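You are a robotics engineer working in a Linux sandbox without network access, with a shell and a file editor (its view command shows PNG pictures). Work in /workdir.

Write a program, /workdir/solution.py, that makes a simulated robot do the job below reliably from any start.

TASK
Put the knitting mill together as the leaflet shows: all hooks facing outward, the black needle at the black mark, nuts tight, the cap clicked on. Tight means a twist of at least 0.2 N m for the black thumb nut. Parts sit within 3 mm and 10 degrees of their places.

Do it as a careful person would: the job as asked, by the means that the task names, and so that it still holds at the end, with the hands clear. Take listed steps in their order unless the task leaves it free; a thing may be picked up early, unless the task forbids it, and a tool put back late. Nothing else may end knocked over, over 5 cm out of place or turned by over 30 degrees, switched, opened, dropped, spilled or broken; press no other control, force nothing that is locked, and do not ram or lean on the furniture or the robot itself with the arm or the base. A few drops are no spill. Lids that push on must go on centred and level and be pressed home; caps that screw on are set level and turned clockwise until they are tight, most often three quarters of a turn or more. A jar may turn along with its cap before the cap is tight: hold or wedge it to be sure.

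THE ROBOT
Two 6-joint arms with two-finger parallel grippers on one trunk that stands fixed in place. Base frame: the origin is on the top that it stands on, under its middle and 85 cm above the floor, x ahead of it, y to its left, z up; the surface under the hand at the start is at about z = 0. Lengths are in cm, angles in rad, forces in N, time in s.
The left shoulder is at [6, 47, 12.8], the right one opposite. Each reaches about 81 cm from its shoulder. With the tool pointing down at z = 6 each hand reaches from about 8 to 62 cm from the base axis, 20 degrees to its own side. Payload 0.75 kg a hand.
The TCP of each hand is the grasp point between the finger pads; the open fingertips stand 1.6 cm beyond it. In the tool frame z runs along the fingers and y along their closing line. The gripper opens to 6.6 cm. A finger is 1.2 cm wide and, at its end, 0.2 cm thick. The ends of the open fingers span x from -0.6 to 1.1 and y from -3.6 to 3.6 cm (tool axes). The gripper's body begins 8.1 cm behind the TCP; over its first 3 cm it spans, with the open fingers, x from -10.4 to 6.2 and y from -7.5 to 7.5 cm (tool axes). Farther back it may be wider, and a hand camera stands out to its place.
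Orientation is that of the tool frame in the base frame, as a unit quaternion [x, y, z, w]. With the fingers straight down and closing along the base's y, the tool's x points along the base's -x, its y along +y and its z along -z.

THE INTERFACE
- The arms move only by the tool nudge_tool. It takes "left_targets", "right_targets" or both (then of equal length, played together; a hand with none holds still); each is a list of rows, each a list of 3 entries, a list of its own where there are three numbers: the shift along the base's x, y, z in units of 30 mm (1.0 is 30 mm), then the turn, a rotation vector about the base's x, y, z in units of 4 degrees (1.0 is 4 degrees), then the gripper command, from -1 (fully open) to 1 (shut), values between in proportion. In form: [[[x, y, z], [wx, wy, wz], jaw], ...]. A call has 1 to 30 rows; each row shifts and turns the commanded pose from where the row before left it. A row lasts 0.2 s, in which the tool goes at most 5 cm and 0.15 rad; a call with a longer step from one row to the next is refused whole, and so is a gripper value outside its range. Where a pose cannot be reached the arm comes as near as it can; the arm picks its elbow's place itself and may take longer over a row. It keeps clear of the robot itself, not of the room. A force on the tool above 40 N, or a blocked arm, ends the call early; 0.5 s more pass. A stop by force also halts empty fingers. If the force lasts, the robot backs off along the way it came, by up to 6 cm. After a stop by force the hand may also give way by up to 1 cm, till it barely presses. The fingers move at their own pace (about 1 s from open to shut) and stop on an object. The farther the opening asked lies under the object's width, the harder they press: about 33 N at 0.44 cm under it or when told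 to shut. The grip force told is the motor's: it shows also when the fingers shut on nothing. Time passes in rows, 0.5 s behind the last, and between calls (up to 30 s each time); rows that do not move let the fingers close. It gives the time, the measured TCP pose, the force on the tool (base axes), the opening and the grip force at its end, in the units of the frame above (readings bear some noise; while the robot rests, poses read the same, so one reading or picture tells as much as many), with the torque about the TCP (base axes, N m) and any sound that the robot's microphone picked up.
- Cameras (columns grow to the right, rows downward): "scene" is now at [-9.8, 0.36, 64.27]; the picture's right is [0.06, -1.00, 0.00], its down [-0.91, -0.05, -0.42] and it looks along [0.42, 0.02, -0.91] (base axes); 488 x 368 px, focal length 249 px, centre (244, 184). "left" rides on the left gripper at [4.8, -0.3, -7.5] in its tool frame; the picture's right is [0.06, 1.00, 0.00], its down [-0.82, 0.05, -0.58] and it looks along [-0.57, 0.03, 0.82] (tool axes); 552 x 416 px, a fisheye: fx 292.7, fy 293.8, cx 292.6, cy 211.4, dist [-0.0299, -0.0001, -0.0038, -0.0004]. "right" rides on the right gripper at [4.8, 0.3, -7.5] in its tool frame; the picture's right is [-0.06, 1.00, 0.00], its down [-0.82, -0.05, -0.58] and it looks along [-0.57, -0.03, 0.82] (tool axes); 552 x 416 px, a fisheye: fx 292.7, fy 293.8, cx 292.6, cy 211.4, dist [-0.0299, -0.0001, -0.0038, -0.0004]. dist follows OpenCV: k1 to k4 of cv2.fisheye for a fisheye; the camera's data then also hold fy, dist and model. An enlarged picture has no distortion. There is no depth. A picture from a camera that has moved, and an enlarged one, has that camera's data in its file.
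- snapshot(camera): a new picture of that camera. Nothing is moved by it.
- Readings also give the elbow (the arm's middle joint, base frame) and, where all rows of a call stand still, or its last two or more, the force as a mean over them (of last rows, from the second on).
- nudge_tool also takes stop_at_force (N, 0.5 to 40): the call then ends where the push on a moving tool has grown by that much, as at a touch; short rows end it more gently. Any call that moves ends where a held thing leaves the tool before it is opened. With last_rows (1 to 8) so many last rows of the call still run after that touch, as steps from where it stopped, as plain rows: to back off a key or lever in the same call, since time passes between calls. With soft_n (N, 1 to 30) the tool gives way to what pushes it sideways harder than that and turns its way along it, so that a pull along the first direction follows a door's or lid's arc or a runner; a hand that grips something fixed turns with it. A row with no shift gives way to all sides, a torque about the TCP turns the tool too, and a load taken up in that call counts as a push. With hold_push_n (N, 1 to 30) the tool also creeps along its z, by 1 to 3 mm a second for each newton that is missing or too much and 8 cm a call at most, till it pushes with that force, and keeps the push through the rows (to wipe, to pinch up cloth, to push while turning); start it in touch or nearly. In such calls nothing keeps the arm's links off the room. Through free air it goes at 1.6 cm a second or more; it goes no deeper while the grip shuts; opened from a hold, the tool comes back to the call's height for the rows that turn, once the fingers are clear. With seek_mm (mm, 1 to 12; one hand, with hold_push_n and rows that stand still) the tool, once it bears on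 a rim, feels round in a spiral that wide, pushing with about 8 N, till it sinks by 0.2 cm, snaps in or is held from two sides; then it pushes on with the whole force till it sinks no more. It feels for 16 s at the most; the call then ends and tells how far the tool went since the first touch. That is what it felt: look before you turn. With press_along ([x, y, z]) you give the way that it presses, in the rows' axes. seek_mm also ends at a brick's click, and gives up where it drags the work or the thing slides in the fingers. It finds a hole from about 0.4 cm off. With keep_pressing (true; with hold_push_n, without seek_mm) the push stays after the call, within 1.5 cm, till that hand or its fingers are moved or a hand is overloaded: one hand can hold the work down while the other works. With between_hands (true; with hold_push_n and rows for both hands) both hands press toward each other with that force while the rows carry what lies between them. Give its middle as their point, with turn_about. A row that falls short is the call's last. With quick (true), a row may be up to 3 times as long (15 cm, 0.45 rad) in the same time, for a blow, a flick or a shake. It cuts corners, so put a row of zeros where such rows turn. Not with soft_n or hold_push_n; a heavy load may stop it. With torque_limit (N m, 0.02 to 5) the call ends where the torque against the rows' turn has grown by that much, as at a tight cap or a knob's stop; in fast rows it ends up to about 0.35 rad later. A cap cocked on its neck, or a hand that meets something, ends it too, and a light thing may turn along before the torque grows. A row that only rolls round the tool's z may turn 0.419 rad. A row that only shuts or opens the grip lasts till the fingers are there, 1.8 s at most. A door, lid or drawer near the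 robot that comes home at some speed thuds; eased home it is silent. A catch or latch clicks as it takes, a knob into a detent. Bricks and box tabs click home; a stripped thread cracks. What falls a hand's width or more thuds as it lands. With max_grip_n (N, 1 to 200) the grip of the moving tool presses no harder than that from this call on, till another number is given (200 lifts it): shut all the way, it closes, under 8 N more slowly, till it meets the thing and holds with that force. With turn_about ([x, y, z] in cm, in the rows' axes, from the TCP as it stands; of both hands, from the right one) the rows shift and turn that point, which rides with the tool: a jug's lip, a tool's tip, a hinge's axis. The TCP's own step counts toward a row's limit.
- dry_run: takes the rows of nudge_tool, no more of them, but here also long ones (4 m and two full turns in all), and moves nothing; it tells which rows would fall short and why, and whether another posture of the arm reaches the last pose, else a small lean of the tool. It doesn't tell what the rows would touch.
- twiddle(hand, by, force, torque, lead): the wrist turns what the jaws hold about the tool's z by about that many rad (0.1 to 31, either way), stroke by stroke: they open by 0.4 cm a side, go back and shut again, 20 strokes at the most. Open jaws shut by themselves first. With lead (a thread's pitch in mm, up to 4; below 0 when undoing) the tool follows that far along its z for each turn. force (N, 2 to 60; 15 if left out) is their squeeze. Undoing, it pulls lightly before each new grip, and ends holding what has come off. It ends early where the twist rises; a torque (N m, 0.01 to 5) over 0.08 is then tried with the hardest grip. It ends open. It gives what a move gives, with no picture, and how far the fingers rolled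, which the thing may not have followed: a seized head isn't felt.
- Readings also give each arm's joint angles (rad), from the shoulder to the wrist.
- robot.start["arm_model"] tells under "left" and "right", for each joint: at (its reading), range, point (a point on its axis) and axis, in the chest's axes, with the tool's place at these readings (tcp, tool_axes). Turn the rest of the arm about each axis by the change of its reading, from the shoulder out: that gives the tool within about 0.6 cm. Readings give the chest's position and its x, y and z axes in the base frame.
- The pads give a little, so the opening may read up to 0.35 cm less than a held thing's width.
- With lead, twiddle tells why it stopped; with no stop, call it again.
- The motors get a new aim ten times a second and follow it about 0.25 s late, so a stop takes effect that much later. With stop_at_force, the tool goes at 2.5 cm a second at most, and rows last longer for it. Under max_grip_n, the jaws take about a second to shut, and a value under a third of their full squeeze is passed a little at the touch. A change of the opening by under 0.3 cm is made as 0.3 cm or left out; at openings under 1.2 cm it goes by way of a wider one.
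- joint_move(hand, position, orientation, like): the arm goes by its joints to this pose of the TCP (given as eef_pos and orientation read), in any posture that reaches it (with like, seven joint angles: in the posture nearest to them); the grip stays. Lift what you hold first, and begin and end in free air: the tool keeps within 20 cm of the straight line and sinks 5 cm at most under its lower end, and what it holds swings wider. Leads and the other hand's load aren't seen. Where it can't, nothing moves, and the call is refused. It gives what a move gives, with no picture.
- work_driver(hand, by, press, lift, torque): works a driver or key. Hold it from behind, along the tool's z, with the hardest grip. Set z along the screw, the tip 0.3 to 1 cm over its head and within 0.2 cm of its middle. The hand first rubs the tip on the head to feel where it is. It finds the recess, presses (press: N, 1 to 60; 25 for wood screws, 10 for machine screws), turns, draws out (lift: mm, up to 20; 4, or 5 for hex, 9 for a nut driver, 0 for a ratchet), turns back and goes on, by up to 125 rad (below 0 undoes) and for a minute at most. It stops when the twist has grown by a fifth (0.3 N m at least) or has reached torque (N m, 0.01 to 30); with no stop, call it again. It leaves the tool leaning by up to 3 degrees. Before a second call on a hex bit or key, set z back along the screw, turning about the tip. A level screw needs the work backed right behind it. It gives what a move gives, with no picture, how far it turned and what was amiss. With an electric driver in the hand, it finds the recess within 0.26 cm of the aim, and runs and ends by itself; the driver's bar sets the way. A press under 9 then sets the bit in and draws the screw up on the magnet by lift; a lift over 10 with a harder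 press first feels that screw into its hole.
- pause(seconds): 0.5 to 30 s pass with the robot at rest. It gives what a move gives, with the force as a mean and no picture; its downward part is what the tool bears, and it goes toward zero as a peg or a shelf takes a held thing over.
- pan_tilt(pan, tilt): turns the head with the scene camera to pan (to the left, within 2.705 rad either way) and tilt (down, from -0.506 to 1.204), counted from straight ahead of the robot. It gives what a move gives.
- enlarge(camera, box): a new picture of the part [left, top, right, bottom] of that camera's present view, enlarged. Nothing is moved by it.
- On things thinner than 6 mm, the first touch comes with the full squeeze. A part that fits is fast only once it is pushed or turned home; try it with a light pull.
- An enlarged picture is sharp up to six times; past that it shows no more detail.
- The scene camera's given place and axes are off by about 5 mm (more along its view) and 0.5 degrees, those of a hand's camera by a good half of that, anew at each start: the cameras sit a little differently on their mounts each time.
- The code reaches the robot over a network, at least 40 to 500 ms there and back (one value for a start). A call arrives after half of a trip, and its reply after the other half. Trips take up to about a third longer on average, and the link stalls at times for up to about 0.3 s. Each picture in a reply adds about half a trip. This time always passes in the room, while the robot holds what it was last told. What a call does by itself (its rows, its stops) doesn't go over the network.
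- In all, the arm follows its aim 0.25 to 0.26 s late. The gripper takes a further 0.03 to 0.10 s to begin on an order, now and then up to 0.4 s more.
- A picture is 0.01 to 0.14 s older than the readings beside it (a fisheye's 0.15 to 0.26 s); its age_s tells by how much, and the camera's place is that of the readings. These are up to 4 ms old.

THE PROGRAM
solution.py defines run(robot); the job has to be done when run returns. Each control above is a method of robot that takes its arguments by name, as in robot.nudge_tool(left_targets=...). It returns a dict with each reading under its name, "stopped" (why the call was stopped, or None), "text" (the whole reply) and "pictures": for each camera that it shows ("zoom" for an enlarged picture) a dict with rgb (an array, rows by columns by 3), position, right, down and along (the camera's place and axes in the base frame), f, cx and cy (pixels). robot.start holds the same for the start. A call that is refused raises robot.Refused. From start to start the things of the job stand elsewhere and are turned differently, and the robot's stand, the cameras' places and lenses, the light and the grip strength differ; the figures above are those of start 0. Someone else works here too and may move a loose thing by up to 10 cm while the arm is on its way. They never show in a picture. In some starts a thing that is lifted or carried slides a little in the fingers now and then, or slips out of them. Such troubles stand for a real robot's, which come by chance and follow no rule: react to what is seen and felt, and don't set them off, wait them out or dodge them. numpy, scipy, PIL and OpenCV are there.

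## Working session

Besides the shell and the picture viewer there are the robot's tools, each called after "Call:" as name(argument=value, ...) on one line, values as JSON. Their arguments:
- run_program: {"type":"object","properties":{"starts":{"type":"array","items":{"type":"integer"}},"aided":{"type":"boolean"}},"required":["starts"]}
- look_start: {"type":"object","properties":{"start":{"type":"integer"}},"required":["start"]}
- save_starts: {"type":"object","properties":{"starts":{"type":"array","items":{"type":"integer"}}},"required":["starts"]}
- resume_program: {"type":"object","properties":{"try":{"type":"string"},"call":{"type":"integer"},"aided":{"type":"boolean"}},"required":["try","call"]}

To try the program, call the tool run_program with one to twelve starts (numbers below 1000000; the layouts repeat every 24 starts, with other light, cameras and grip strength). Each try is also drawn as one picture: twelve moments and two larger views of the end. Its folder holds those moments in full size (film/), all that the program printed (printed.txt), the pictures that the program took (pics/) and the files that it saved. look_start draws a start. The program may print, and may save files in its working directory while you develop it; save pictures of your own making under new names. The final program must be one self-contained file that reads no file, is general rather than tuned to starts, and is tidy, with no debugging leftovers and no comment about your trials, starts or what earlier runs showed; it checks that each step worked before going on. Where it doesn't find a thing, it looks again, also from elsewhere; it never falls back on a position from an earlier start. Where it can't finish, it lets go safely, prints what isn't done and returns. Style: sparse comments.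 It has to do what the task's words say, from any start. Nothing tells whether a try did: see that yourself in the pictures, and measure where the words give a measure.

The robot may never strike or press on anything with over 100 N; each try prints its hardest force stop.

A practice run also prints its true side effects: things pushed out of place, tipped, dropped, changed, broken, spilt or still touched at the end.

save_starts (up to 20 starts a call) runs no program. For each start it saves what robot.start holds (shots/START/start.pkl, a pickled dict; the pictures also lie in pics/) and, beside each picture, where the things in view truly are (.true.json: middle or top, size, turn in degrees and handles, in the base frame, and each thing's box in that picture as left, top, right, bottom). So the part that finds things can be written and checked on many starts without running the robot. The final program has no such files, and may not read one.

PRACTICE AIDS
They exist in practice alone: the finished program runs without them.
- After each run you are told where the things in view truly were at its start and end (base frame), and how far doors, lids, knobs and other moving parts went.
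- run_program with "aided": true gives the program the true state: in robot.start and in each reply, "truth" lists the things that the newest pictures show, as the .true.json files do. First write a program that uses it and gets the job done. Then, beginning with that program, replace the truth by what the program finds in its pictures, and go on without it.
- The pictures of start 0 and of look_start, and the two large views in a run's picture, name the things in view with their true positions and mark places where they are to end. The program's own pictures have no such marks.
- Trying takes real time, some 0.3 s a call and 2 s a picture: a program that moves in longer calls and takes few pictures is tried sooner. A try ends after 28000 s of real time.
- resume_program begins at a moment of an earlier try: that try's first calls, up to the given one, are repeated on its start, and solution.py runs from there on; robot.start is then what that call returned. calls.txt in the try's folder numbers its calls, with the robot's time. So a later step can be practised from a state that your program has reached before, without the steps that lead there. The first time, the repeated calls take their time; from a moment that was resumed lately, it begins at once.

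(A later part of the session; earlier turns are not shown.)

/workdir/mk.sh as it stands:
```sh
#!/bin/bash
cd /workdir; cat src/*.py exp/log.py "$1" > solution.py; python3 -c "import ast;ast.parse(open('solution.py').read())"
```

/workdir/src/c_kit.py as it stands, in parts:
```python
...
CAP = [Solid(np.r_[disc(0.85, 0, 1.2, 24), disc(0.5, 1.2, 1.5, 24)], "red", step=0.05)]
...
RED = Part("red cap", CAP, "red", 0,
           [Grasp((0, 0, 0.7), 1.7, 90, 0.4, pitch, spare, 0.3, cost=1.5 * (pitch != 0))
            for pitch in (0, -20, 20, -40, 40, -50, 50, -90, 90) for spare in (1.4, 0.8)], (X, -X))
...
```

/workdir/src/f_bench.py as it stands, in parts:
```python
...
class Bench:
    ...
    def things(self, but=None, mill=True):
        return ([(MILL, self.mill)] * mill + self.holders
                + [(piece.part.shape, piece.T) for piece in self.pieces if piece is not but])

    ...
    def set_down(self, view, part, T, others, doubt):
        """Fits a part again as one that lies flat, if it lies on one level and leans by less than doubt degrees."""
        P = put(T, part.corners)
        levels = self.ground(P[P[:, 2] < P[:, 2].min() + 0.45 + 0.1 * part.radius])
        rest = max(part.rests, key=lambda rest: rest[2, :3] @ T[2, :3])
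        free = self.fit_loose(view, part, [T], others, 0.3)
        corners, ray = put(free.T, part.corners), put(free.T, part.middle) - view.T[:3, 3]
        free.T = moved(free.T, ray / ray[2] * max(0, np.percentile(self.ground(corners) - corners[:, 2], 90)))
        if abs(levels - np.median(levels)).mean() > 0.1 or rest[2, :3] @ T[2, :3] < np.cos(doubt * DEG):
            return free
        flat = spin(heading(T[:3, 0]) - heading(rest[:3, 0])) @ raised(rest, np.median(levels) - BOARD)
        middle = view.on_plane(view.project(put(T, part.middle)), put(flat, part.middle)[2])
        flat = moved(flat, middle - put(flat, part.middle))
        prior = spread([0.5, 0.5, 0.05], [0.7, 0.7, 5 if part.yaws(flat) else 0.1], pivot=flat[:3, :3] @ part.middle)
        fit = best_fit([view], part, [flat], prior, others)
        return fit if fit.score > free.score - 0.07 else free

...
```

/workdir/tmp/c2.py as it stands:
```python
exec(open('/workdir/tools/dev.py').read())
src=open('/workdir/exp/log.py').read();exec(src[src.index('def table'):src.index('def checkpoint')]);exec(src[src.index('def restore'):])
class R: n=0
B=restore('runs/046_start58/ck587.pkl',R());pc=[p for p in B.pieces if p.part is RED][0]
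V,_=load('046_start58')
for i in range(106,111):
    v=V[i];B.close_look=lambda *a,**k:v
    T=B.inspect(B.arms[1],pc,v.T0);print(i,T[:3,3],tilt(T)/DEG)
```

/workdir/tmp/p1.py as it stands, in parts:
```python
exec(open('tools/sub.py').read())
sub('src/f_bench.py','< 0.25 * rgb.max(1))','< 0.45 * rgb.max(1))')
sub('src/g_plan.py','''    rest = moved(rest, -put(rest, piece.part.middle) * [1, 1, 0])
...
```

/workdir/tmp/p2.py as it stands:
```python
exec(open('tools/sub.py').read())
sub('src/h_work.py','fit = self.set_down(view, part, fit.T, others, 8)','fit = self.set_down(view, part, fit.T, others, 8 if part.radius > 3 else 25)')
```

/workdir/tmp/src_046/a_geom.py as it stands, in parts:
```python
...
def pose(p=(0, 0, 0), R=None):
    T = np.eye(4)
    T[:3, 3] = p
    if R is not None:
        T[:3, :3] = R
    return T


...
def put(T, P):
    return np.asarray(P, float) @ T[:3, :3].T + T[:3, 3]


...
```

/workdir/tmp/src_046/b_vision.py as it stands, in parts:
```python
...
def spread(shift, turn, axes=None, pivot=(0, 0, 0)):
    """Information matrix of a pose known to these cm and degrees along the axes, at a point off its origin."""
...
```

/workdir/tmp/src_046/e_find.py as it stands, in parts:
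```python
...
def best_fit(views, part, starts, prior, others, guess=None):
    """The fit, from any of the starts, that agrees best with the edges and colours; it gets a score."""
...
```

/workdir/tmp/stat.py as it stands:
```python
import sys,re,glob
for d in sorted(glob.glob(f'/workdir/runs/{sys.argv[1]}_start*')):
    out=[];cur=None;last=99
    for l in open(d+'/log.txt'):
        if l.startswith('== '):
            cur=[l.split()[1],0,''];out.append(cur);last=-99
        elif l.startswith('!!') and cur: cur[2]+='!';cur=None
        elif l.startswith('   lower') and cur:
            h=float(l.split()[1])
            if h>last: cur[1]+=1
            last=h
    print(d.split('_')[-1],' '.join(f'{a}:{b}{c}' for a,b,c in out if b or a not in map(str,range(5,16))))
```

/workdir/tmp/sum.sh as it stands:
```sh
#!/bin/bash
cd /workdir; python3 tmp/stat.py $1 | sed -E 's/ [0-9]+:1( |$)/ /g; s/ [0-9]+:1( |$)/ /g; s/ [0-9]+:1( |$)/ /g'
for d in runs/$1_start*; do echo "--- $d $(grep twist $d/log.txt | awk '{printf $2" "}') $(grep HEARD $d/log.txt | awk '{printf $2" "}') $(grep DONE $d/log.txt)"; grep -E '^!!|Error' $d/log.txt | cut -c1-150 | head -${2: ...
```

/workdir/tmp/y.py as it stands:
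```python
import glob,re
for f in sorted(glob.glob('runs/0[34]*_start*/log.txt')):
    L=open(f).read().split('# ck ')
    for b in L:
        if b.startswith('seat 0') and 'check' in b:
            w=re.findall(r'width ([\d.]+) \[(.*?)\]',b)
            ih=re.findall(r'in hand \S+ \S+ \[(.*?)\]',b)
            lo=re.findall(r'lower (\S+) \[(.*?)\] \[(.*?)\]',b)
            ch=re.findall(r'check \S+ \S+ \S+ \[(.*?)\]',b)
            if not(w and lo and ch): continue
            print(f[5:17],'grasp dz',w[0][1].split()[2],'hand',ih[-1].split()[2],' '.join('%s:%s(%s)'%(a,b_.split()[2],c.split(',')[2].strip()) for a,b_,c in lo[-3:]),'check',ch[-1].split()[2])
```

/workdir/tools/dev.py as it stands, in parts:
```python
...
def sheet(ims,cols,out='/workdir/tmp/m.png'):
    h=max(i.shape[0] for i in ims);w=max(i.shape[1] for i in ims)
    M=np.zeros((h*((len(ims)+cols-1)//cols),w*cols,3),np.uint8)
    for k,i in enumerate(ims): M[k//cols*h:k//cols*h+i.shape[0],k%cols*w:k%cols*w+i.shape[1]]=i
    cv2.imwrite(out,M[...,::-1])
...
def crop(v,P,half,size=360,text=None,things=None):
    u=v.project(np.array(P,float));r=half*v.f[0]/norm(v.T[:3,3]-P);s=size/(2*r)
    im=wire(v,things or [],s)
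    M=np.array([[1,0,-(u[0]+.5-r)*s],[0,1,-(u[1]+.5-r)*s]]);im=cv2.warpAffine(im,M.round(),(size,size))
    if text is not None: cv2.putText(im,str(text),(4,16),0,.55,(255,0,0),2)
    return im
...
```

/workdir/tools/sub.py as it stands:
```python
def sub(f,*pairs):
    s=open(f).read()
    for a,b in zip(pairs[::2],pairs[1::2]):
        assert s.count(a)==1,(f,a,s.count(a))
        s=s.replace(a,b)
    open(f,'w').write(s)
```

```bash
cd /workdir; cat >> tmp/c2.py <<'E'
ims=[]
for i in (106,108,109):
    v=V[i];oth=B.things(pc)
    T=pose([11.85,-5.97,0.9])
    f=best_fit([v],RED,[T],spread([0.5,0.5,0.05],[0.7,0.7,.1],pivot=RED.middle),oth);print(i,f.score,f.share,f.cover,f.T[:3,3])
    ims.append(crop(v,put(f.T,RED.middle),1.6,420,i,[(CAP,f.T)]))
sheet(ims,3)
E
python3 tmp/c2.py | tail -3
```

```text
106 0.7231775693912996 0.43172384327946334 0.8230106895665675 [11.83  -5.992  0.959]
108 0.7044558032804025 0.44150982940917277 0.7821926677251007 [11.85  -5.997  0.939]
109 0.8265588289229115 0.586166787462667 0.858392064050023 [11.822 -5.955  0.934]
```

View /workdir/tmp/m.png

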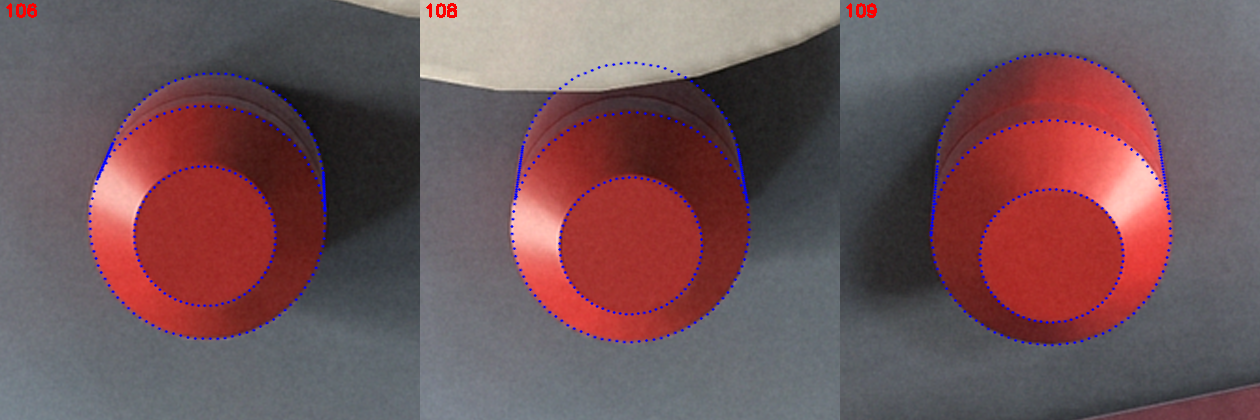

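```bash
cd /workdir; cat > tmp/p3.py <<'E'
exec(open('tools/sub.py').read())
sub('src/f_bench.py','return fit if fit.score > free.score - 0.07 else free','return fit if fit.score > free.score - (0.07 if part.radius > 3 else 0.15) else free')
E
python3 tmp/p3.py; ./mk.sh exp/e22.py; python3 -c "import ast;ast.parse(open('solution.py').read())"; cp -r src tmp/src_047; df -h /workdir | tail -1; du -sh runs
```

```text
/dev/vda        252G  6.6G   75G   9% /
5.0G	runs
```

Call:
run_program(starts=[51,60,62,63,64,65,66,67,72,73,74,75])

```text
start 51: the program ran to its end; ended at 1559 s after 756 calls; force stops 0; side effects: none; picture: runs/047_start51/film.png
truly, at the start (base frame, cm): yellow gear ring middle [23.3, 29.5, 1.6], turned 127.0 degrees; teal clamp ring middle [24.8, -24.0, 1.4], turned -50.0 degrees; black hook needle middle [11.0, 21.4, 4.5], turned 180.0 degrees; blue hook needle middle [11.0, 17.8, 4.5], turned 180.0 degrees; blue hook needle middle [11.0, 14.2, 4.5], turned 180.0 degrees; blue hook needle middle [11.0, -14.2, 4.5], turned 180.0 degrees; blue hook needle middle [11.0, -17.8, 4.5], turned 180.0 degrees; blue hook needle middle [11.0, -21.4, 4.5], turned 180.0 degrees; blue hook needle middle [11.0, -25.0, 4.5], turned 180.0 degrees; blue hook needle middle [11.0, -28.6, 4.5], turned 180.0 degrees; blue hook needle middle [11.0, -32.2, 4.5], turned 180.0 degrees; blue hook needle middle [11.0, 32.2, 4.5], turned 180.0 degrees; blue hook needle middle [11.0, 28.6, 4.5], turned 180.0 degrees; blue hook needle middle [11.0, 25.0, 4.5], turned 180.0 degrees; white crank wheel middle [10.9, -2.8, 4.2], turned -90.0 degrees; green yarn guide middle [40.2, 20.8, 0.6], turned 92.0 degrees
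truly, at the end (base frame, cm): yellow gear ring middle [23.9, 0.3, 3.0], turned 145.0 degrees; teal clamp ring middle [23.8, 0.1, 4.4], turned -62.0 degrees; black hook needle middle [18.8, 0.4, 8.1], turned 178.0 degrees; blue hook needle middle [26.5, 4.5, 8.1], turned 58.0 degrees; blue hook needle middle [28.3, 2.6, 8.1], turned 28.0 degrees; blue hook needle middle [28.9, 0.1, 8.1], turned -2.0 degrees; blue hook needle middle [28.1, -2.4, 8.1], turned -31.0 degrees; blue hook needle middle [26.2, -4.2, 8.1], turned -62.0 degrees; blue hook needle middle [23.7, -4.9, 8.1], turned -92.0 degrees; blue hook needle middle [21.2, -4.1, 8.1], turned -122.0 degrees; blue hook needle middle [19.4, -2.2, 8.1], turned -151.0 degrees; blue hook needle middle [19.6, 2.8, 8.1], turned 148.0 degrees; blue hook needle middle [21.5, 4.7, 8.1], turned 118.0 degrees; blue hook needle middle [24.0, 5.3, 8.1], turned 88.0 degrees; white crank wheel middle [17.7, -6.7, 5.6], turned -91.0 degrees; green yarn guide middle [30.3, 4.4, 6.6], turned 33.0 degrees

start 60: the program ran to its end; ended at 1268 s after 771 calls; force stops 0; side effects: none; picture: runs/047_start60/film.png
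truly, at the start (base frame, cm): yellow gear ring middle [31.5, 31.3, 1.4], turned 103.0 degrees; teal clamp ring middle [24.8, -24.0, 1.4], turned -50.0 degrees; black hook needle middle [11.0, 21.4, 4.5], turned 180.0 degrees; blue hook needle middle [11.0, 17.8, 4.5], turned 180.0 degrees; blue hook needle middle [11.0, 14.2, 4.5], turned 180.0 degrees; blue hook needle middle [11.0, -21.4, 4.5], turned 180.0 degrees; blue hook needle middle [11.0, -25.0, 4.5], turned 180.0 degrees; blue hook needle middle [11.0, -28.6, 4.5], turned 180.0 degrees; blue hook needle middle [11.0, -32.2, 4.5], turned 180.0 degrees; blue hook needle middle [11.0, 32.2, 4.5], turned 180.0 degrees; blue hook needle middle [11.0, 28.6, 4.5], turned 180.0 degrees; blue hook needle middle [11.0, 25.0, 4.5], turned 180.0 degrees; white crank wheel middle [10.9, -2.8, 4.2], turned -90.0 degrees; green yarn guide middle [31.5, 15.8, 5.1], turned 180.0 degrees; orange row counter middle [0.9, 25.4, 1.1], turned 124.0 degrees; black thumb nut middle [11.1, 9.2, 1.7], turned -90.0 degrees
truly, at the end (base frame, cm): yellow gear ring middle [23.7, 0.0, 3.0], turned 101.0 degrees; teal clamp ring middle [23.8, -0.1, 4.4], turned -62.0 degrees; black hook needle middle [18.6, 0.1, 8.1], turned 178.0 degrees; blue hook needle middle [26.4, 4.2, 8.1], turned 58.0 degrees; blue hook needle middle [28.2, 2.2, 8.1], turned 28.0 degrees; blue hook needle middle [28.7, -0.2, 8.1], turned -2.0 degrees; blue hook needle middle [27.9, -2.8, 8.1], turned -32.0 degrees; blue hook needle middle [26.1, -4.5, 8.1], turned -63.0 degrees; blue hook needle middle [23.5, -5.1, 8.1], turned -92.0 degrees; blue hook needle middle [21.0, -4.3, 8.1], turned -122.0 degrees; blue hook needle middle [19.2, -2.4, 8.1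], turned -152.0 degrees; blue hook needle middle [19.4, 2.7, 8.1], turned 148.0 degrees; blue hook needle middle [21.3, 4.4, 8.1], turned 118.0 degrees; blue hook needle middle [24.0, 5.0, 8.1], turned 88.0 degrees; white crank wheel middle [17.5, -6.9, 5.6], turned -92.0 degrees; green yarn guide middle [30.2, 4.1, 6.6], turned 33.0 degrees

start 62: the program ran to its end; ended at 1292 s after 754 calls; force stops 0; side effects: none; picture: runs/047_start62/film.png
truly, at the start (base frame, cm): yellow gear ring middle [34.6, 27.7, 1.5], turned 45.0 degrees; teal clamp ring middle [24.8, -24.0, 1.4], turned -50.0 degrees; black hook needle middle [11.0, 21.4, 4.5], turned -180.0 degrees; blue hook needle middle [11.0, 17.8, 4.5], turned -180.0 degrees; blue hook needle middle [11.0, 14.2, 4.5], turned -180.0 degrees; blue hook needle middle [11.0, -14.2, 4.5], turned -180.0 degrees; blue hook needle middle [11.0, -17.8, 4.5], turned -180.0 degrees; blue hook needle middle [11.0, -21.4, 4.5], turned -180.0 degrees; blue hook needle middle [11.0, -25.0, 4.5], turned -180.0 degrees; blue hook needle middle [11.0, -28.6, 4.5], turned -180.0 degrees; blue hook needle middle [11.0, -32.2, 4.5], turned -180.0 degrees; blue hook needle middle [11.0, 32.2, 4.5], turned -180.0 degrees; blue hook needle middle [11.0, 28.6, 4.5], turned -180.0 degrees; blue hook needle middle [11.0, 25.0, 4.5], turned -180.0 degrees; white crank wheel middle [10.9, -2.8, 4.2], turned -90.0 degrees; green yarn guide middle [21.5, 22.9, 1.5], turned 38.0 degrees
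truly, at the end (base frame, cm): yellow gear ring middle [23.6, -0.5, 3.0], turned 41.0 degrees; teal clamp ring middle [23.7, -0.6, 4.4], turned -63.0 degrees; black hook needle middle [18.6, -0.3, 8.1], turned 177.0 degrees; blue hook needle middle [26.4, 3.8, 8.1], turned 57.0 degrees; blue hook needle middle [28.2, 1.9, 8.1], turned 27.0 degrees; blue hook needle middle [28.8, -0.7, 8.1], turned -3.0 degrees; blue hook needle middle [28.0, -3.2, 8.1], turned -33.0 degrees; blue hook needle middle [26.1, -5.0, 8.1], turned -63.0 degrees; blue hook needle middle [23.5, -5.6, 8.1], turned -93.0 degrees; blue hook needle middle [21.0, -4.8, 8.1], turned -122.0 degrees; blue hook needle middle [19.2, -2.8, 8.1], turned -153.0 degrees; blue hook needle middle [19.5, 2.2, 8.1], turned 147.0 degrees; blue hook needle middle [21.4, 4.0, 8.1], turned 117.0 degrees; blue hook needle middle [24.0, 4.5, 8.1], turned 87.0 degrees; white crank wheel middle [17.4, -7.3, 5.6], turned -93.0 degrees; green yarn guide middle [30.1, 3.6, 6.5], turned 32.0 degrees

start 63: the program ran to its end; ended at 1344 s after 798 calls; force stops 0; side effects: none; picture: runs/047_start63/film.png
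truly, at the start (base frame, cm): yellow gear ring middle [23.1, 29.5, 1.6], turned 165.0 degrees; teal clamp ring middle [24.8, -24.0, 1.4], turned -50.0 degrees; black hook needle middle [11.0, 21.4, 4.5], turned -180.0 degrees; blue hook needle middle [11.0, -21.4, 4.5], turned -180.0 degrees; blue hook needle middle [11.0, -25.0, 4.5], turned -180.0 degrees; blue hook needle middle [11.0, -28.6, 4.5], turned -180.0 degrees; blue hook needle middle [11.0, -32.2, 4.5], turned -180.0 degrees; blue hook needle middle [11.0, 32.2, 4.5], turned -180.0 degrees; blue hook needle middle [11.0, 28.6, 4.5], turned -180.0 degrees; white crank wheel middle [10.9, -2.8, 4.2], turned -90.0 degrees; green yarn guide middle [35.6, 24.7, 1.3], turned 113.0 degrees; orange row counter middle [3.6, 21.2, 1.1], turned 122.0 degrees; black thumb nut middle [11.1, 9.2, 1.7], turned -90.0 degrees; black thumb nut middle [11.1, 4.0, 1.7], turned -90.0 degrees; eyelet press lever middle [39.5, -48.0, 29.9], turned to -0.0 degrees (shut 0.0, open 50.0); eyelet press ram middle [42.0, -48.0, 10.9], slid to 0.0 (shut 0.0, open 2.2)
truly, at the end (base frame, cm): yellow gear ring middle [23.9, 0.3, 3.0], turned -176.0 degrees; teal clamp ring middle [23.9, 0.3, 4.4], turned -62.0 degrees; black hook needle middle [18.9, 0.3, 8.1], turned 178.0 degrees; blue hook needle middle [26.6, 4.5, 8.1], turned 59.0 degrees; blue hook needle middle [28.4, 2.6, 8.1], turned 29.0 degrees; blue hook needle middle [29.0, 0.1, 8.1], turned -2.0 degrees; blue hook needle middle [28.2, -2.5, 8.1], turned -32.0 degrees; blue hook needle middle [26.3, -4.3, 8.1], turned -62.0 degrees; blue hook needle middle [23.8, -4.8, 8.1], turned -91.0 degrees; blue hook needle middle [21.3, -4.1, 8.1], turned -121.0 degrees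; blue hook needle middle [19.5, -2.2, 8.1], turned -152.0 degrees; blue hook needle middle [19.6, 2.9, 8.1], turned 149.0 degrees; blue hook needle middle [21.5, 4.7, 8.1], turned 119.0 degrees; blue hook needle middle [24.0, 5.2, 8.1], turned 89.0 degrees; white crank wheel middle [17.7, -6.8, 5.6], turned -95.0 degrees; green yarn guide middle [30.2, 4.4, 6.5], turned 33.0 degrees
truly, parts that move: eyelet press lever turns from 0 (shut) to 50 (open) degrees: -0 at the start, -0 to -0 on the way, -0 at the end; eyelet press ram slides from 0 (shut) to 22 (open) mm: 0 at the start, 0 to 0 on the way, 0 at the end

start 64: the program ran to its end; ended at 1263 s after 738 calls; force stops 0; side effects: none; picture: runs/047_start64/film.png
truly, at the start (base frame, cm): yellow gear ring middle [24.8, 32.2, 1.6], turned 166.0 degrees; teal clamp ring middle [24.8, -24.0, 1.4], turned -50.0 degrees; blue hook needle middle [11.0, -21.4, 4.5], turned -180.0 degrees; blue hook needle middle [11.0, -25.0, 4.5], turned -180.0 degrees; blue hook needle middle [11.0, -28.6, 4.5], turned -180.0 degrees; blue hook needle middle [11.0, -32.2, 4.5], turned -180.0 degrees; blue hook needle middle [11.0, 32.2, 4.5], turned -180.0 degrees; blue hook needle middle [11.0, 28.6, 4.5], turned -180.0 degrees; white crank wheel middle [10.9, -2.8, 4.2], turned -90.0 degrees; green yarn guide middle [36.8, 16.2, 1.2], turned -38.0 degrees; orange row counter middle [1.8, 11.8, 1.1], turned 13.0 degrees; black thumb nut middle [11.1, 9.2, 1.7], turned -90.0 degrees; black thumb nut middle [11.1, 4.0, 1.7], turned -90.0 degrees; eyelet press lever middle [39.5, -48.0, 29.9], turned to -0.0 degrees (shut 0.0, open 50.0); eyelet press ram middle [42.0, -48.0, 10.9], slid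 to 0.0 (shut 0.0, open 2.2); ball of yarn middle [33.0, 58.0, 3.0], turned 90.0 degrees
truly, at the end (base frame, cm): yellow gear ring middle [23.4, -0.3, 3.0], turned 83.0 degrees; teal clamp ring middle [23.4, -0.4, 4.4], turned -63.0 degrees; black hook needle middle [18.4, -0.1, 8.1], turned 176.0 degrees; blue hook needle middle [26.2, 3.9, 8.1], turned 57.0 degrees; blue hook needle middle [27.9, 2.0, 8.1], turned 27.0 degrees; blue hook needle middle [28.5, -0.5, 8.1], turned -3.0 degrees; blue hook needle middle [27.7, -3.1, 8.1], turned -33.0 degrees; blue hook needle middle [25.7, -4.8, 8.1], turned -63.0 degrees; blue hook needle middle [23.2, -5.3, 8.1], turned -93.0 degrees; blue hook needle middle [20.7, -4.6, 8.1], turned -123.0 degrees; blue hook needle middle [18.9, -2.6, 8.1], turned -153.0 degrees; blue hook needle middle [19.2, 2.5, 8.1], turned 147.0 degrees; blue hook needle middle [21.1, 4.2, 8.1], turned 117.0 degrees; blue hook needle middle [23.7, 4.7, 8.1], turned 87.0 degrees; white crank wheel middle [17.1, -7.0, 5.6], turned -92.0 degrees; green yarn guide middle [30.0, 3.8, 6.6], turned 32.0 degrees
truly, parts that move: eyelet press lever turns from 0 (shut) to 50 (open) degrees: -0 at the start, -0 to -0 on the way, -0 at the end; eyelet press ram slides from 0 (shut) to 22 (open) mm: 0 at the start, 0 to 0 on the way, 0 at the end

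start 65: the program ran to its end; ended at 2001 s after 1098 calls; force stops 0; side effects: none; picture: runs/047_start65/film.png
truly, at the start (base frame, cm): yellow gear ring middle [23.0, 32.1, 1.6], turned -143.0 degrees; teal clamp ring middle [24.8, -24.0, 1.4], turned -50.0 degrees; black hook needle middle [11.0, 21.4, 4.5], turned 180.0 degrees; blue hook needle middle [11.0, 17.8, 4.5], turned 180.0 degrees; blue hook needle middle [11.0, 14.2, 4.5], turned 180.0 degrees; blue hook needle middle [11.0, -14.2, 4.5], turned 180.0 degrees; blue hook needle middle [11.0, -17.8, 4.5], turned 180.0 degrees; blue hook needle middle [11.0, -21.4, 4.5], turned 180.0 degrees; blue hook needle middle [11.0, -25.0, 4.5], turned 180.0 degrees; blue hook needle middle [11.0, -28.6, 4.5], turned 180.0 degrees; blue hook needle middle [11.0, -32.2, 4.5], turned 180.0 degrees; blue hook needle middle [11.0, 32.2, 4.5], turned 180.0 degrees; blue hook needle middle [11.0, 28.6, 4.5], turned 180.0 degrees; blue hook needle middle [11.0, 25.0, 4.5], turned 180.0 degrees; white crank wheel middle [10.9, -2.8, 4.2], turned -90.0 degrees; green yarn guide middle [22.9, 19.0, 1.5], turned 59.0 degrees
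truly, at the end (base frame, cm): yellow gear ring middle [23.7, -0.2, 3.0], turned -126.0 degrees; teal clamp ring middle [23.8, -0.2, 4.4], turned -62.0 degrees; black hook needle middle [18.7, -0.1, 8.1], turned 178.0 degrees; blue hook needle middle [26.4, 4.0, 8.1], turned 58.0 degrees; blue hook needle middle [28.2, 2.1, 8.1], turned 27.0 degrees; blue hook needle middle [28.7, -0.4, 8.1], turned -2.0 degrees; blue hook needle middle [28.0, -2.9, 8.1], turned -32.0 degrees; blue hook needle middle [26.1, -4.7, 8.1], turned -62.0 degrees; blue hook needle middle [23.5, -5.3, 8.1], turned -92.0 degrees; blue hook needle middle [21.0, -4.5, 8.1], turned -122.0 degrees; blue hook needle middle [19.3, -2.6, 8.1], turned -152.0 degrees; blue hook needle middle [19.4, 2.4, 8.1], turned 148.0 degrees; blue hook needle middle [21.3, 4.2, 8.1], turned 118.0 degrees; blue hook needle middle [23.9, 4.8, 8.1], turned 88.0 degrees; white crank wheel middle [17.4, -7.1, 5.6], turned -92.0 degrees; green yarn guide middle [30.0, 3.9, 6.5], turned 33.0 degrees
Traceback (most recent call last):
  File "solution.py", line 1921, in run
    try: body(B,robot)
         ~~~~^^^^^^^^^
  File "solution.py", line 1953, in body
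    B.assemble()
    ~~~~~~~~~~^^
  File "solution.py", line 1859, in assemble
    raise Trouble(f"the {seat.part.name} could not be fitted")
<run_path>.Trouble: the blue needle could not be fitted

start 66: the program ran to its end; ended at 1493 s after 695 calls; force stops 0; side effects: none; picture: runs/047_start66/film.png
truly, at the start (base frame, cm): yellow gear ring middle [32.4, 26.1, 1.6], turned -82.0 degrees; teal clamp ring middle [24.8, -24.0, 1.4], turned -50.0 degrees; black hook needle middle [11.0, 21.4, 4.5], turned 180.0 degrees; blue hook needle middle [11.0, 17.8, 4.5], turned 180.0 degrees; blue hook needle middle [11.0, 14.2, 4.5], turned 180.0 degrees; blue hook needle middle [11.0, -14.2, 4.5], turned 180.0 degrees; blue hook needle middle [11.0, -17.8, 4.5], turned 180.0 degrees; blue hook needle middle [11.0, -21.4, 4.5], turned 180.0 degrees; blue hook needle middle [11.0, -25.0, 4.5], turned 180.0 degrees; blue hook needle middle [11.0, -28.6, 4.5], turned 180.0 degrees; blue hook needle middle [11.0, -32.2, 4.5], turned 180.0 degrees; blue hook needle middle [11.0, 32.2, 4.5], turned 180.0 degrees; blue hook needle middle [11.0, 28.6, 4.5], turned 180.0 degrees; blue hook needle middle [11.0, 25.0, 4.5], turned 180.0 degrees; white crank wheel middle [10.9, -2.8, 4.2], turned -90.0 degrees; green yarn guide middle [35.6, 14.2, 0.8], turned -155.0 degrees
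truly, at the end (base frame, cm): yellow gear ring middle [23.5, -0.2, 3.0], turned -165.0 degrees; teal clamp ring middle [23.6, -0.1, 4.4], turned -62.0 degrees; black hook needle middle [18.5, 0.1, 8.1], turned 178.0 degrees; blue hook needle middle [26.3, 4.1, 8.1], turned 58.0 degrees; blue hook needle middle [28.0, 2.2, 8.1], turned 28.0 degrees; blue hook needle middle [28.5, -0.4, 8.1], turned -2.0 degrees; blue hook needle middle [27.8, -2.8, 8.1], turned -32.0 degrees; blue hook needle middle [25.9, -4.6, 8.1], turned -63.0 degrees; blue hook needle middle [23.4, -5.2, 8.1], turned -92.0 degrees; blue hook needle middle [20.9, -4.5, 8.1], turned -122.0 degrees; blue hook needle middle [19.1, -2.5, 8.1], turned -152.0 degrees; blue hook needle middle [19.3, 2.5, 8.1], turned 148.0 degrees; blue hook needle middle [21.2, 4.3, 8.1], turned 118.0 degrees; blue hook needle middle [23.8, 4.9, 8.1], turned 88.0 degrees; white crank wheel middle [17.3, -7.0, 5.6], turned -92.0 degrees; green yarn guide middle [30.0, 4.0, 6.6], turned 33.0 degrees

start 67: the program ran to its end; ended at 1320 s after 742 calls; force stops 0; side effects: none; picture: runs/047_start67/film.png
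truly, at the start (base frame, cm): yellow gear ring middle [31.4, 29.2, 1.5], turned 96.0 degrees; teal clamp ring middle [24.8, -24.0, 1.4], turned -50.0 degrees; black hook needle middle [11.0, 21.4, 4.5], turned -180.0 degrees; blue hook needle middle [11.0, 17.8, 4.5], turned -180.0 degrees; blue hook needle middle [11.0, 14.2, 4.5], turned -180.0 degrees; blue hook needle middle [11.0, -14.2, 4.5], turned -180.0 degrees; blue hook needle middle [11.0, -17.8, 4.5], turned -180.0 degrees; blue hook needle middle [11.0, -21.4, 4.5], turned -180.0 degrees; blue hook needle middle [11.0, -25.0, 4.5], turned -180.0 degrees; blue hook needle middle [11.0, -28.6, 4.5], turned -180.0 degrees; blue hook needle middle [11.0, -32.2, 4.5], turned -180.0 degrees; blue hook needle middle [11.0, 32.2, 4.5], turned -180.0 degrees; blue hook needle middle [11.0, 28.6, 4.5], turned -180.0 degrees; blue hook needle middle [11.0, 25.0, 4.5], turned -180.0 degrees; white crank wheel middle [10.9, -2.8, 4.2], turned -90.0 degrees; green yarn guide middle [21.9, 17.2, 1.5], turned 171.0 degrees
truly, at the end (base frame, cm): yellow gear ring middle [23.5, 0.2, 3.0], turned 92.0 degrees; teal clamp ring middle [23.5, 0.1, 4.4], turned -62.0 degrees; black hook needle middle [18.5, 0.3, 8.1], turned 178.0 degrees; blue hook needle middle [26.3, 4.3, 8.1], turned 58.0 degrees; blue hook needle middle [28.0, 2.4, 8.1], turned 28.0 degrees; blue hook needle middle [28.5, -0.1, 8.1], turned -3.0 degrees; blue hook needle middle [27.8, -2.6, 8.1], turned -32.0 degrees; blue hook needle middle [25.9, -4.4, 8.1], turned -62.0 degrees; blue hook needle middle [23.3, -5.0, 8.1], turned -91.0 degrees; blue hook needle middle [20.9, -4.2, 8.1], turned -122.0 degrees; blue hook needle middle [19.0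, -2.3, 8.1], turned -153.0 degrees; blue hook needle middle [19.2, 2.8, 8.1], turned 148.0 degrees; blue hook needle middle [21.2, 4.6, 8.1], turned 118.0 degrees; blue hook needle middle [23.7, 5.1, 8.1], turned 88.0 degrees; white crank wheel middle [17.2, -6.7, 5.6], turned -92.0 degrees; green yarn guide middle [30.0, 4.3, 6.6], turned 33.0 degrees

start 72: the program ran to its end; ended at 1405 s after 735 calls; force stops 0; side effects: none; picture: runs/047_start72/film.png
truly, at the start (base frame, cm): yellow gear ring middle [32.4, 31.1, 1.4], turned -71.0 degrees; teal clamp ring middle [24.8, -24.0, 1.4], turned -50.0 degrees; black hook needle middle [11.0, 21.4, 4.5], turned -180.0 degrees; blue hook needle middle [11.0, -21.4, 4.5], turned -180.0 degrees; blue hook needle middle [11.0, -25.0, 4.5], turned -180.0 degrees; blue hook needle middle [11.0, -28.6, 4.5], turned -180.0 degrees; blue hook needle middle [11.0, -32.2, 4.5], turned -180.0 degrees; blue hook needle middle [11.0, 32.2, 4.5], turned -180.0 degrees; blue hook needle middle [11.0, 28.6, 4.5], turned -180.0 degrees; blue hook needle middle [11.0, 25.0, 4.5], turned -180.0 degrees; white crank wheel middle [10.9, -2.8, 4.2], turned -90.0 degrees; green yarn guide middle [19.4, 24.0, 1.5], turned -78.0 degrees; orange row counter middle [-0.1, 26.0, 1.1], turned 157.0 degrees; black thumb nut middle [11.1, 9.2, 1.7], turned -90.0 degrees; black thumb nut middle [11.1, 4.0, 1.7], turned -90.0 degrees; eyelet press lever middle [39.5, -48.0, 29.9], turned to -0.0 degrees (shut 0.0, open 50.0)
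truly, at the end (base frame, cm): yellow gear ring middle [23.9, 0.1, 3.0], turned -73.0 degrees; teal clamp ring middle [23.9, 0.0, 4.4], turned -63.0 degrees; black hook needle middle [18.8, 0.3, 8.1], turned 177.0 degrees; blue hook needle middle [26.5, 4.3, 8.1], turned 57.0 degrees; blue hook needle middle [28.4, 2.3, 8.1], turned 27.0 degrees; blue hook needle middle [28.9, -0.2, 8.1], turned -3.0 degrees; blue hook needle middle [28.1, -2.6, 8.1], turned -32.0 degrees; blue hook needle middle [26.2, -4.4, 8.1], turned -62.0 degrees; blue hook needle middle [23.7, -5.0, 8.1], turned -93.0 degrees; blue hook needle middle [21.2, -4.3, 8.1], turned -122.0 degrees; blue hook needle middle [19.4, -2.4, 8.1], turned -153.0 degrees; blue hook needle middle [19.6, 2.7, 8.1], turned 148.0 degrees; blue hook needle middle [21.5, 4.5, 8.1], turned 116.0 degrees; blue hook needle middle [24.1, 5.0, 8.1], turned 88.0 degrees; white crank wheel middle [17.6, -6.8, 5.6], turned -93.0 degrees; green yarn guide middle [30.4, 4.1, 6.6], turned 33.0 degrees
truly, parts that move: eyelet press lever turns from 0 (shut) to 50 (open) degrees: -0 at the start, -0 to -0 on the way, -0 at the end

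start 73: the program ran to its end; ended at 1289 s after 743 calls; force stops 0; side effects: none; picture: runs/047_start73/film.png
truly, at the start (base frame, cm): yellow gear ring middle [29.7, 35.4, 1.3], turned -26.0 degrees; teal clamp ring middle [24.8, -24.0, 1.4], turned -50.0 degrees; black hook needle middle [11.0, 21.4, 4.5], turned -180.0 degrees; blue hook needle middle [11.0, 17.8, 4.5], turned -180.0 degrees; blue hook needle middle [11.0, -25.0, 4.5], turned -180.0 degrees; blue hook needle middle [11.0, -28.6, 4.5], turned -180.0 degrees; blue hook needle middle [11.0, -32.2, 4.5], turned -180.0 degrees; blue hook needle middle [11.0, 32.2, 4.5], turned -180.0 degrees; blue hook needle middle [11.0, 28.6, 4.5], turned -180.0 degrees; blue hook needle middle [11.0, 25.0, 4.5], turned -180.0 degrees; white crank wheel middle [10.9, -2.8, 4.2], turned -90.0 degrees; green yarn guide middle [36.3, 14.9, 1.2], turned -28.0 degrees; orange row counter middle [0.2, 20.7, 1.1], turned -176.0 degrees; black thumb nut middle [11.1, 9.2, 1.7], turned -90.0 degrees; black thumb nut middle [11.1, 4.0, 1.7], turned -90.0 degrees; red shaft cap middle [11.1, -9.4, 1.7], turned -90.0 degrees
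truly, at the end (base frame, cm): yellow gear ring middle [23.7, 0.0, 3.0], turned -127.0 degrees; teal clamp ring middle [23.8, -0.1, 4.4], turned -61.0 degrees; black hook needle middle [18.8, 0.1, 8.1], turned 179.0 degrees; blue hook needle middle [26.4, 4.3, 8.1], turned 59.0 degrees; blue hook needle middle [28.2, 2.5, 8.1], turned 29.0 degrees; blue hook needle middle [28.8, -0.1, 8.1], turned -1.0 degrees; blue hook needle middle [28.1, -2.6, 8.1], turned -31.0 degrees; blue hook needle middle [26.2, -4.5, 8.1], turned -61.0 degrees; blue hook needle middle [23.7, -5.1, 8.1], turned -91.0 degrees; blue hook needle middle [21.2, -4.4, 8.1], turned -121.0 degrees; blue hook needle middle [19.4, -2.5, 8.1], turned -151.0 degrees; blue hook needle middle [19.5, 2.6, 8.1], turned 149.0 degrees; blue hook needle middle [21.4, 4.4, 8.1], turned 119.0 degrees; blue hook needle middle [23.9, 5.0, 8.1], turned 89.0 degrees; white crank wheel middle [17.7, -7.1, 5.6], turned -94.0 degrees; green yarn guide middle [30.1, 4.3, 6.6], turned 34.0 degrees

start 74: the program ran to its end; ended at 1221 s after 742 calls; force stops 0; side effects: none; picture: runs/047_start74/film.png
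truly, at the start (base frame, cm): yellow gear ring middle [27.2, 29.3, 1.6], turned 92.0 degrees; teal clamp ring middle [24.8, -24.0, 1.4], turned -50.0 degrees; black hook needle middle [11.0, 21.4, 4.5], turned 180.0 degrees; blue hook needle middle [11.0, 17.8, 4.5], turned 180.0 degrees; blue hook needle middle [11.0, 14.2, 4.5], turned 180.0 degrees; blue hook needle middle [11.0, -14.2, 4.5], turned 180.0 degrees; blue hook needle middle [11.0, -17.8, 4.5], turned 180.0 degrees; blue hook needle middle [11.0, -21.4, 4.5], turned 180.0 degrees; blue hook needle middle [11.0, -25.0, 4.5], turned 180.0 degrees; blue hook needle middle [11.0, -28.6, 4.5], turned 180.0 degrees; blue hook needle middle [11.0, -32.2, 4.5], turned 180.0 degrees; blue hook needle middle [11.0, 32.2, 4.5], turned 180.0 degrees; blue hook needle middle [11.0, 28.6, 4.5], turned 180.0 degrees; blue hook needle middle [11.0, 25.0, 4.5], turned 180.0 degrees; white crank wheel middle [10.9, -2.8, 4.2], turned -90.0 degrees; green yarn guide middle [28.4, 17.2, 1.5], turned 159.0 degrees
truly, at the end (base frame, cm): yellow gear ring middle [23.6, -0.3, 3.0], turned 9.0 degrees; teal clamp ring middle [23.7, -0.3, 4.4], turned -63.0 degrees; black hook needle middle [18.5, 0.0, 8.1], turned 177.0 degrees; blue hook needle middle [26.3, 3.9, 8.1], turned 57.0 degrees; blue hook needle middle [28.1, 2.0, 8.1], turned 27.0 degrees; blue hook needle middle [28.6, -0.5, 8.1], turned -3.0 degrees; blue hook needle middle [27.8, -3.1, 8.1], turned -33.0 degrees; blue hook needle middle [25.9, -4.8, 8.1], turned -63.0 degrees; blue hook needle middle [23.3, -5.3, 8.1], turned -93.0 degrees; blue hook needle middle [20.8, -4.5, 8.1], turned -123.0 degrees; blue hook needle middle [19.1, -2.6, 8.1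], turned -153.0 degrees; blue hook needle middle [19.4, 2.6, 8.1], turned 147.0 degrees; blue hook needle middle [21.3, 4.3, 8.1], turned 116.0 degrees; blue hook needle middle [23.9, 4.8, 8.1], turned 87.0 degrees; white crank wheel middle [17.2, -7.0, 5.6], turned -93.0 degrees; green yarn guide middle [30.2, 3.8, 6.6], turned 32.0 degrees

start 75: the program ran to its end; ended at 1596 s after 764 calls; force stops 0; side effects: none; picture: runs/047_start75/film.png
truly, at the start (base frame, cm): yellow gear ring middle [23.3, 29.5, 1.6], turned 127.0 degrees; teal clamp ring middle [24.8, -24.0, 1.4], turned -50.0 degrees; black hook needle middle [11.0, 21.4, 4.5], turned 180.0 degrees; blue hook needle middle [11.0, 17.8, 4.5], turned 180.0 degrees; blue hook needle middle [11.0, 14.2, 4.5], turned 180.0 degrees; blue hook needle middle [11.0, -14.2, 4.5], turned 180.0 degrees; blue hook needle middle [11.0, -17.8, 4.5], turned 180.0 degrees; blue hook needle middle [11.0, -21.4, 4.5], turned 180.0 degrees; blue hook needle middle [11.0, -25.0, 4.5], turned 180.0 degrees; blue hook needle middle [11.0, -28.6, 4.5], turned 180.0 degrees; blue hook needle middle [11.0, -32.2, 4.5], turned 180.0 degrees; blue hook needle middle [11.0, 32.2, 4.5], turned 180.0 degrees; blue hook needle middle [11.0, 28.6, 4.5], turned 180.0 degrees; blue hook needle middle [11.0, 25.0, 4.5], turned 180.0 degrees; white crank wheel middle [10.9, -2.8, 4.2], turned -90.0 degrees; green yarn guide middle [40.2, 20.8, 0.6], turned 92.0 degrees
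truly, at the end (base frame, cm): yellow gear ring middle [23.7, 0.1, 3.0], turned 145.0 degrees; teal clamp ring middle [23.8, -0.1, 4.4], turned -62.0 degrees; black hook needle middle [18.7, 0.2, 8.1], turned 178.0 degrees; blue hook needle middle [26.5, 4.2, 8.1], turned 58.0 degrees; blue hook needle middle [28.3, 2.3, 8.1], turned 28.0 degrees; blue hook needle middle [28.8, -0.2, 8.1], turned -2.0 degrees; blue hook needle middle [28.1, -2.7, 8.1], turned -32.0 degrees; blue hook needle middle [26.1, -4.5, 8.1], turned -63.0 degrees; blue hook needle middle [23.6, -5.1, 8.1], turned -91.0 degrees; blue hook needle middle [21.1, -4.3, 8.1], turned -122.0 degrees; blue hook needle middle [19.3, -2.3, 8.1], turned -153.0 degrees; blue hook needle middle [19.5, 2.7, 8.1], turned 148.0 degrees; blue hook needle middle [21.4, 4.4, 8.1], turned 118.0 degrees; blue hook needle middle [24.0, 5.1, 8.1], turned 88.0 degrees; white crank wheel middle [17.5, -6.9, 5.6], turned -92.0 degrees; green yarn guide middle [30.2, 4.2, 6.6], turned 33.0 degrees
```

```bash
cd /workdir; tmp/sum.sh 047 4 | cut -c1-200; grep -n "^!!\|^==" runs/047_start65/log.txt | cut -c1-150 | sed -n '/== 1[0-9]/,$p' | head -60
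```

```text
start51 7:1 15:1 
start60 1:2 9:1 17:1 19:2
start62 4:2 12:1 19:1
start63 7:1 15:1 
start64 1:2 9:1 17:1 19:0 19:0 
start65 7:1 15:1 19:1!
start66 7:1 15:1 
start67 7:2 15:1 
start72 7:1 15:1 18:2 
start73 1:2 9:1 15:1! 19:0 19:0 
start74 1:2 8:2 16:1 
start75 7:1 15:1 
--- runs/047_start51 0.30 0.28 0.30  snap  DONE 0 t 1551.1 calls 754
--- runs/047_start60 0.28 0.31 0.30  snap  DONE 0 t 1263.7 calls 769
--- runs/047_start62 0.30 0.30  snap  DONE 0 t 1287.2 calls 752
--- runs/047_start63 0.29 0.27 0.26 0.30  snap  DONE 0 t 1340.2 calls 796
--- runs/047_start64 0.31 0.31  snap  DONE 0 t 1259.5 calls 736
--- runs/047_start65 0.29 0.32  snap  
!! no blue needle is to be seen t 1379.1 call 722 [[], []]
!! no blue needle is to be seen t 1459.3 call 772 [[], []]
!! no blue needle is to be seen t 1540.8 call 821 [[], []]
!! no blue needle is to be seen t 1627.2 call 876 [[], []]
--- runs/047_start66 0.29 0.33  snap  DONE 0 t 1484.3 calls 693
--- runs/047_start67 0.30 0.29  snap  DONE 0 t 1314.2 calls 740
--- runs/047_start72 0.30 0.32  snap  DONE 0 t 1398.6 calls 733
--- runs/047_start73 0.30 0.29  snap  DONE 0 t 1284.8 calls 741
!! the blue needle is not on its seat t 971.1 call 567 [[], []]
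--- runs/047_start74 0.32 0.33  snap  DONE 0 t 1216.9 calls 740
--- runs/047_start75 0.29 0.29 0.30  snap  DONE 0 t 1587.7 calls 762
361:== 10 blue needle right cost 0.98 t 788.6 call 403  yaw/lean [(0, 0), (177, 0)]
383:== 11 blue needle left cost 0.90 t 835.0 call 426  yaw/lean [(-1, 0), (-153, 0)]
409:== 12 blue needle left cost 0.78 t 890.5 call 454  yaw/lean [(-1, 0), (-123, 0)]
431:== 13 blue needle left cost 0.64 t 934.8 call 477  yaw/lean [(-1, 0), (-93, 0)]
453:== 14 blue needle left cost 0.51 t 975.8 call 499  yaw/lean [(-1, 0), (-63, 0)]
475:== 15 blue needle left cost 0.68 t 1013.1 call 520  yaw/lean [(-1, 0), (-33, 0)]
504:== 16 white crank wheel right cost 0.81 t 1053.8 call 548  yaw/lean [(-150, 1), (-153, 0)]
531:== 17 red cap right cost 0.26 t 1106.7 call 575  yaw/lean [(-10, 0), (77, 0)]
565:== 18 orange row counter left cost 0.49 t 1167.8 call 608  yaw/lean [(-167, 0), (-93, 0)]
588:== 19 green yarn guide left cost 3.10 t 1210.9 call 630 staged yaw/lean [(-31, 40), (-148, 50)]
612:== 19 green yarn guide left cost 1.77 t 1260.9 call 654  yaw/lean [(-58, 15), (32, 15)]
683:!! no blue needle is to be seen t 1379.1 call 722 [[], []]
738:!! no blue needle is to be seen t 1459.3 call 772 [[], []]
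792:!! no blue needle is to be seen t 1540.8 call 821 [[], []]
852:!! no blue needle is to be seen t 1627.2 call 876 [[], []]
906:== 15 blue needle left cost 0.71 t 1704.2 call 924  yaw/lean [(-35, 1), (-33, 0)]
910:!! the blue needle is not where it was t 1718.2 call 927 [[], []]
968:== 15 blue needle right cost 1.45 t 1795.5 call 977  yaw/lean [(-27, 1), (-33, 0)]
972:!! the blue needle is not where it was t 1808.6 call 980 [[], []]
1030:!! no blue needle is to be seen t 1893.1 call 1031 [[], []]
1089:!! no blue needle is to be seen t 1984.4 call 1088 [[], []]
```

```bash
cd /workdir; python3 - <<'E'
s=open('tmp/y.py').read().replace("runs/0[34]*_start*","runs/047_start*")
exec(s)
E
```

```text
047_start51/ grasp dz 0. hand -0.8 4.30:41.7(0.7) check 0.1
047_start60/ grasp dz -2. hand -0. 4.30:43.6(5.0) check 1.9
047_start62/ grasp dz -1.1 hand -2.3 4.30:45.(3.9) check 4.3
047_start63/ grasp dz -1.4 hand -1.4 4.30:44.(3.8) check -0.
047_start64/ grasp dz -1. hand -0.2 4.30:45.5(4.4) check 6.6
047_start65/ grasp dz -1.3 hand -1.1 4.30:42.9(4.0) check 6.3
047_start66/ grasp dz -1.2 hand -0.5 4.30:42.5(3.2) check 5.
047_start67/ grasp dz -0.7 hand -1.7 4.30:44.1(5.6) check 2.8
047_start72/ grasp dz -1.5 hand -4.3 4.30:41.7(4.0) check 4.5
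047_start73/ grasp dz -0.6 hand -0.1 4.30:42.8(4.0) check 2.1
047_start74/ grasp dz 0.8 hand -0.8 4.30:45.1(4.5) check 3.
047_start75/ grasp dz -1.4 hand -1.4 4.30:43.1(4.8) check 7.3
```

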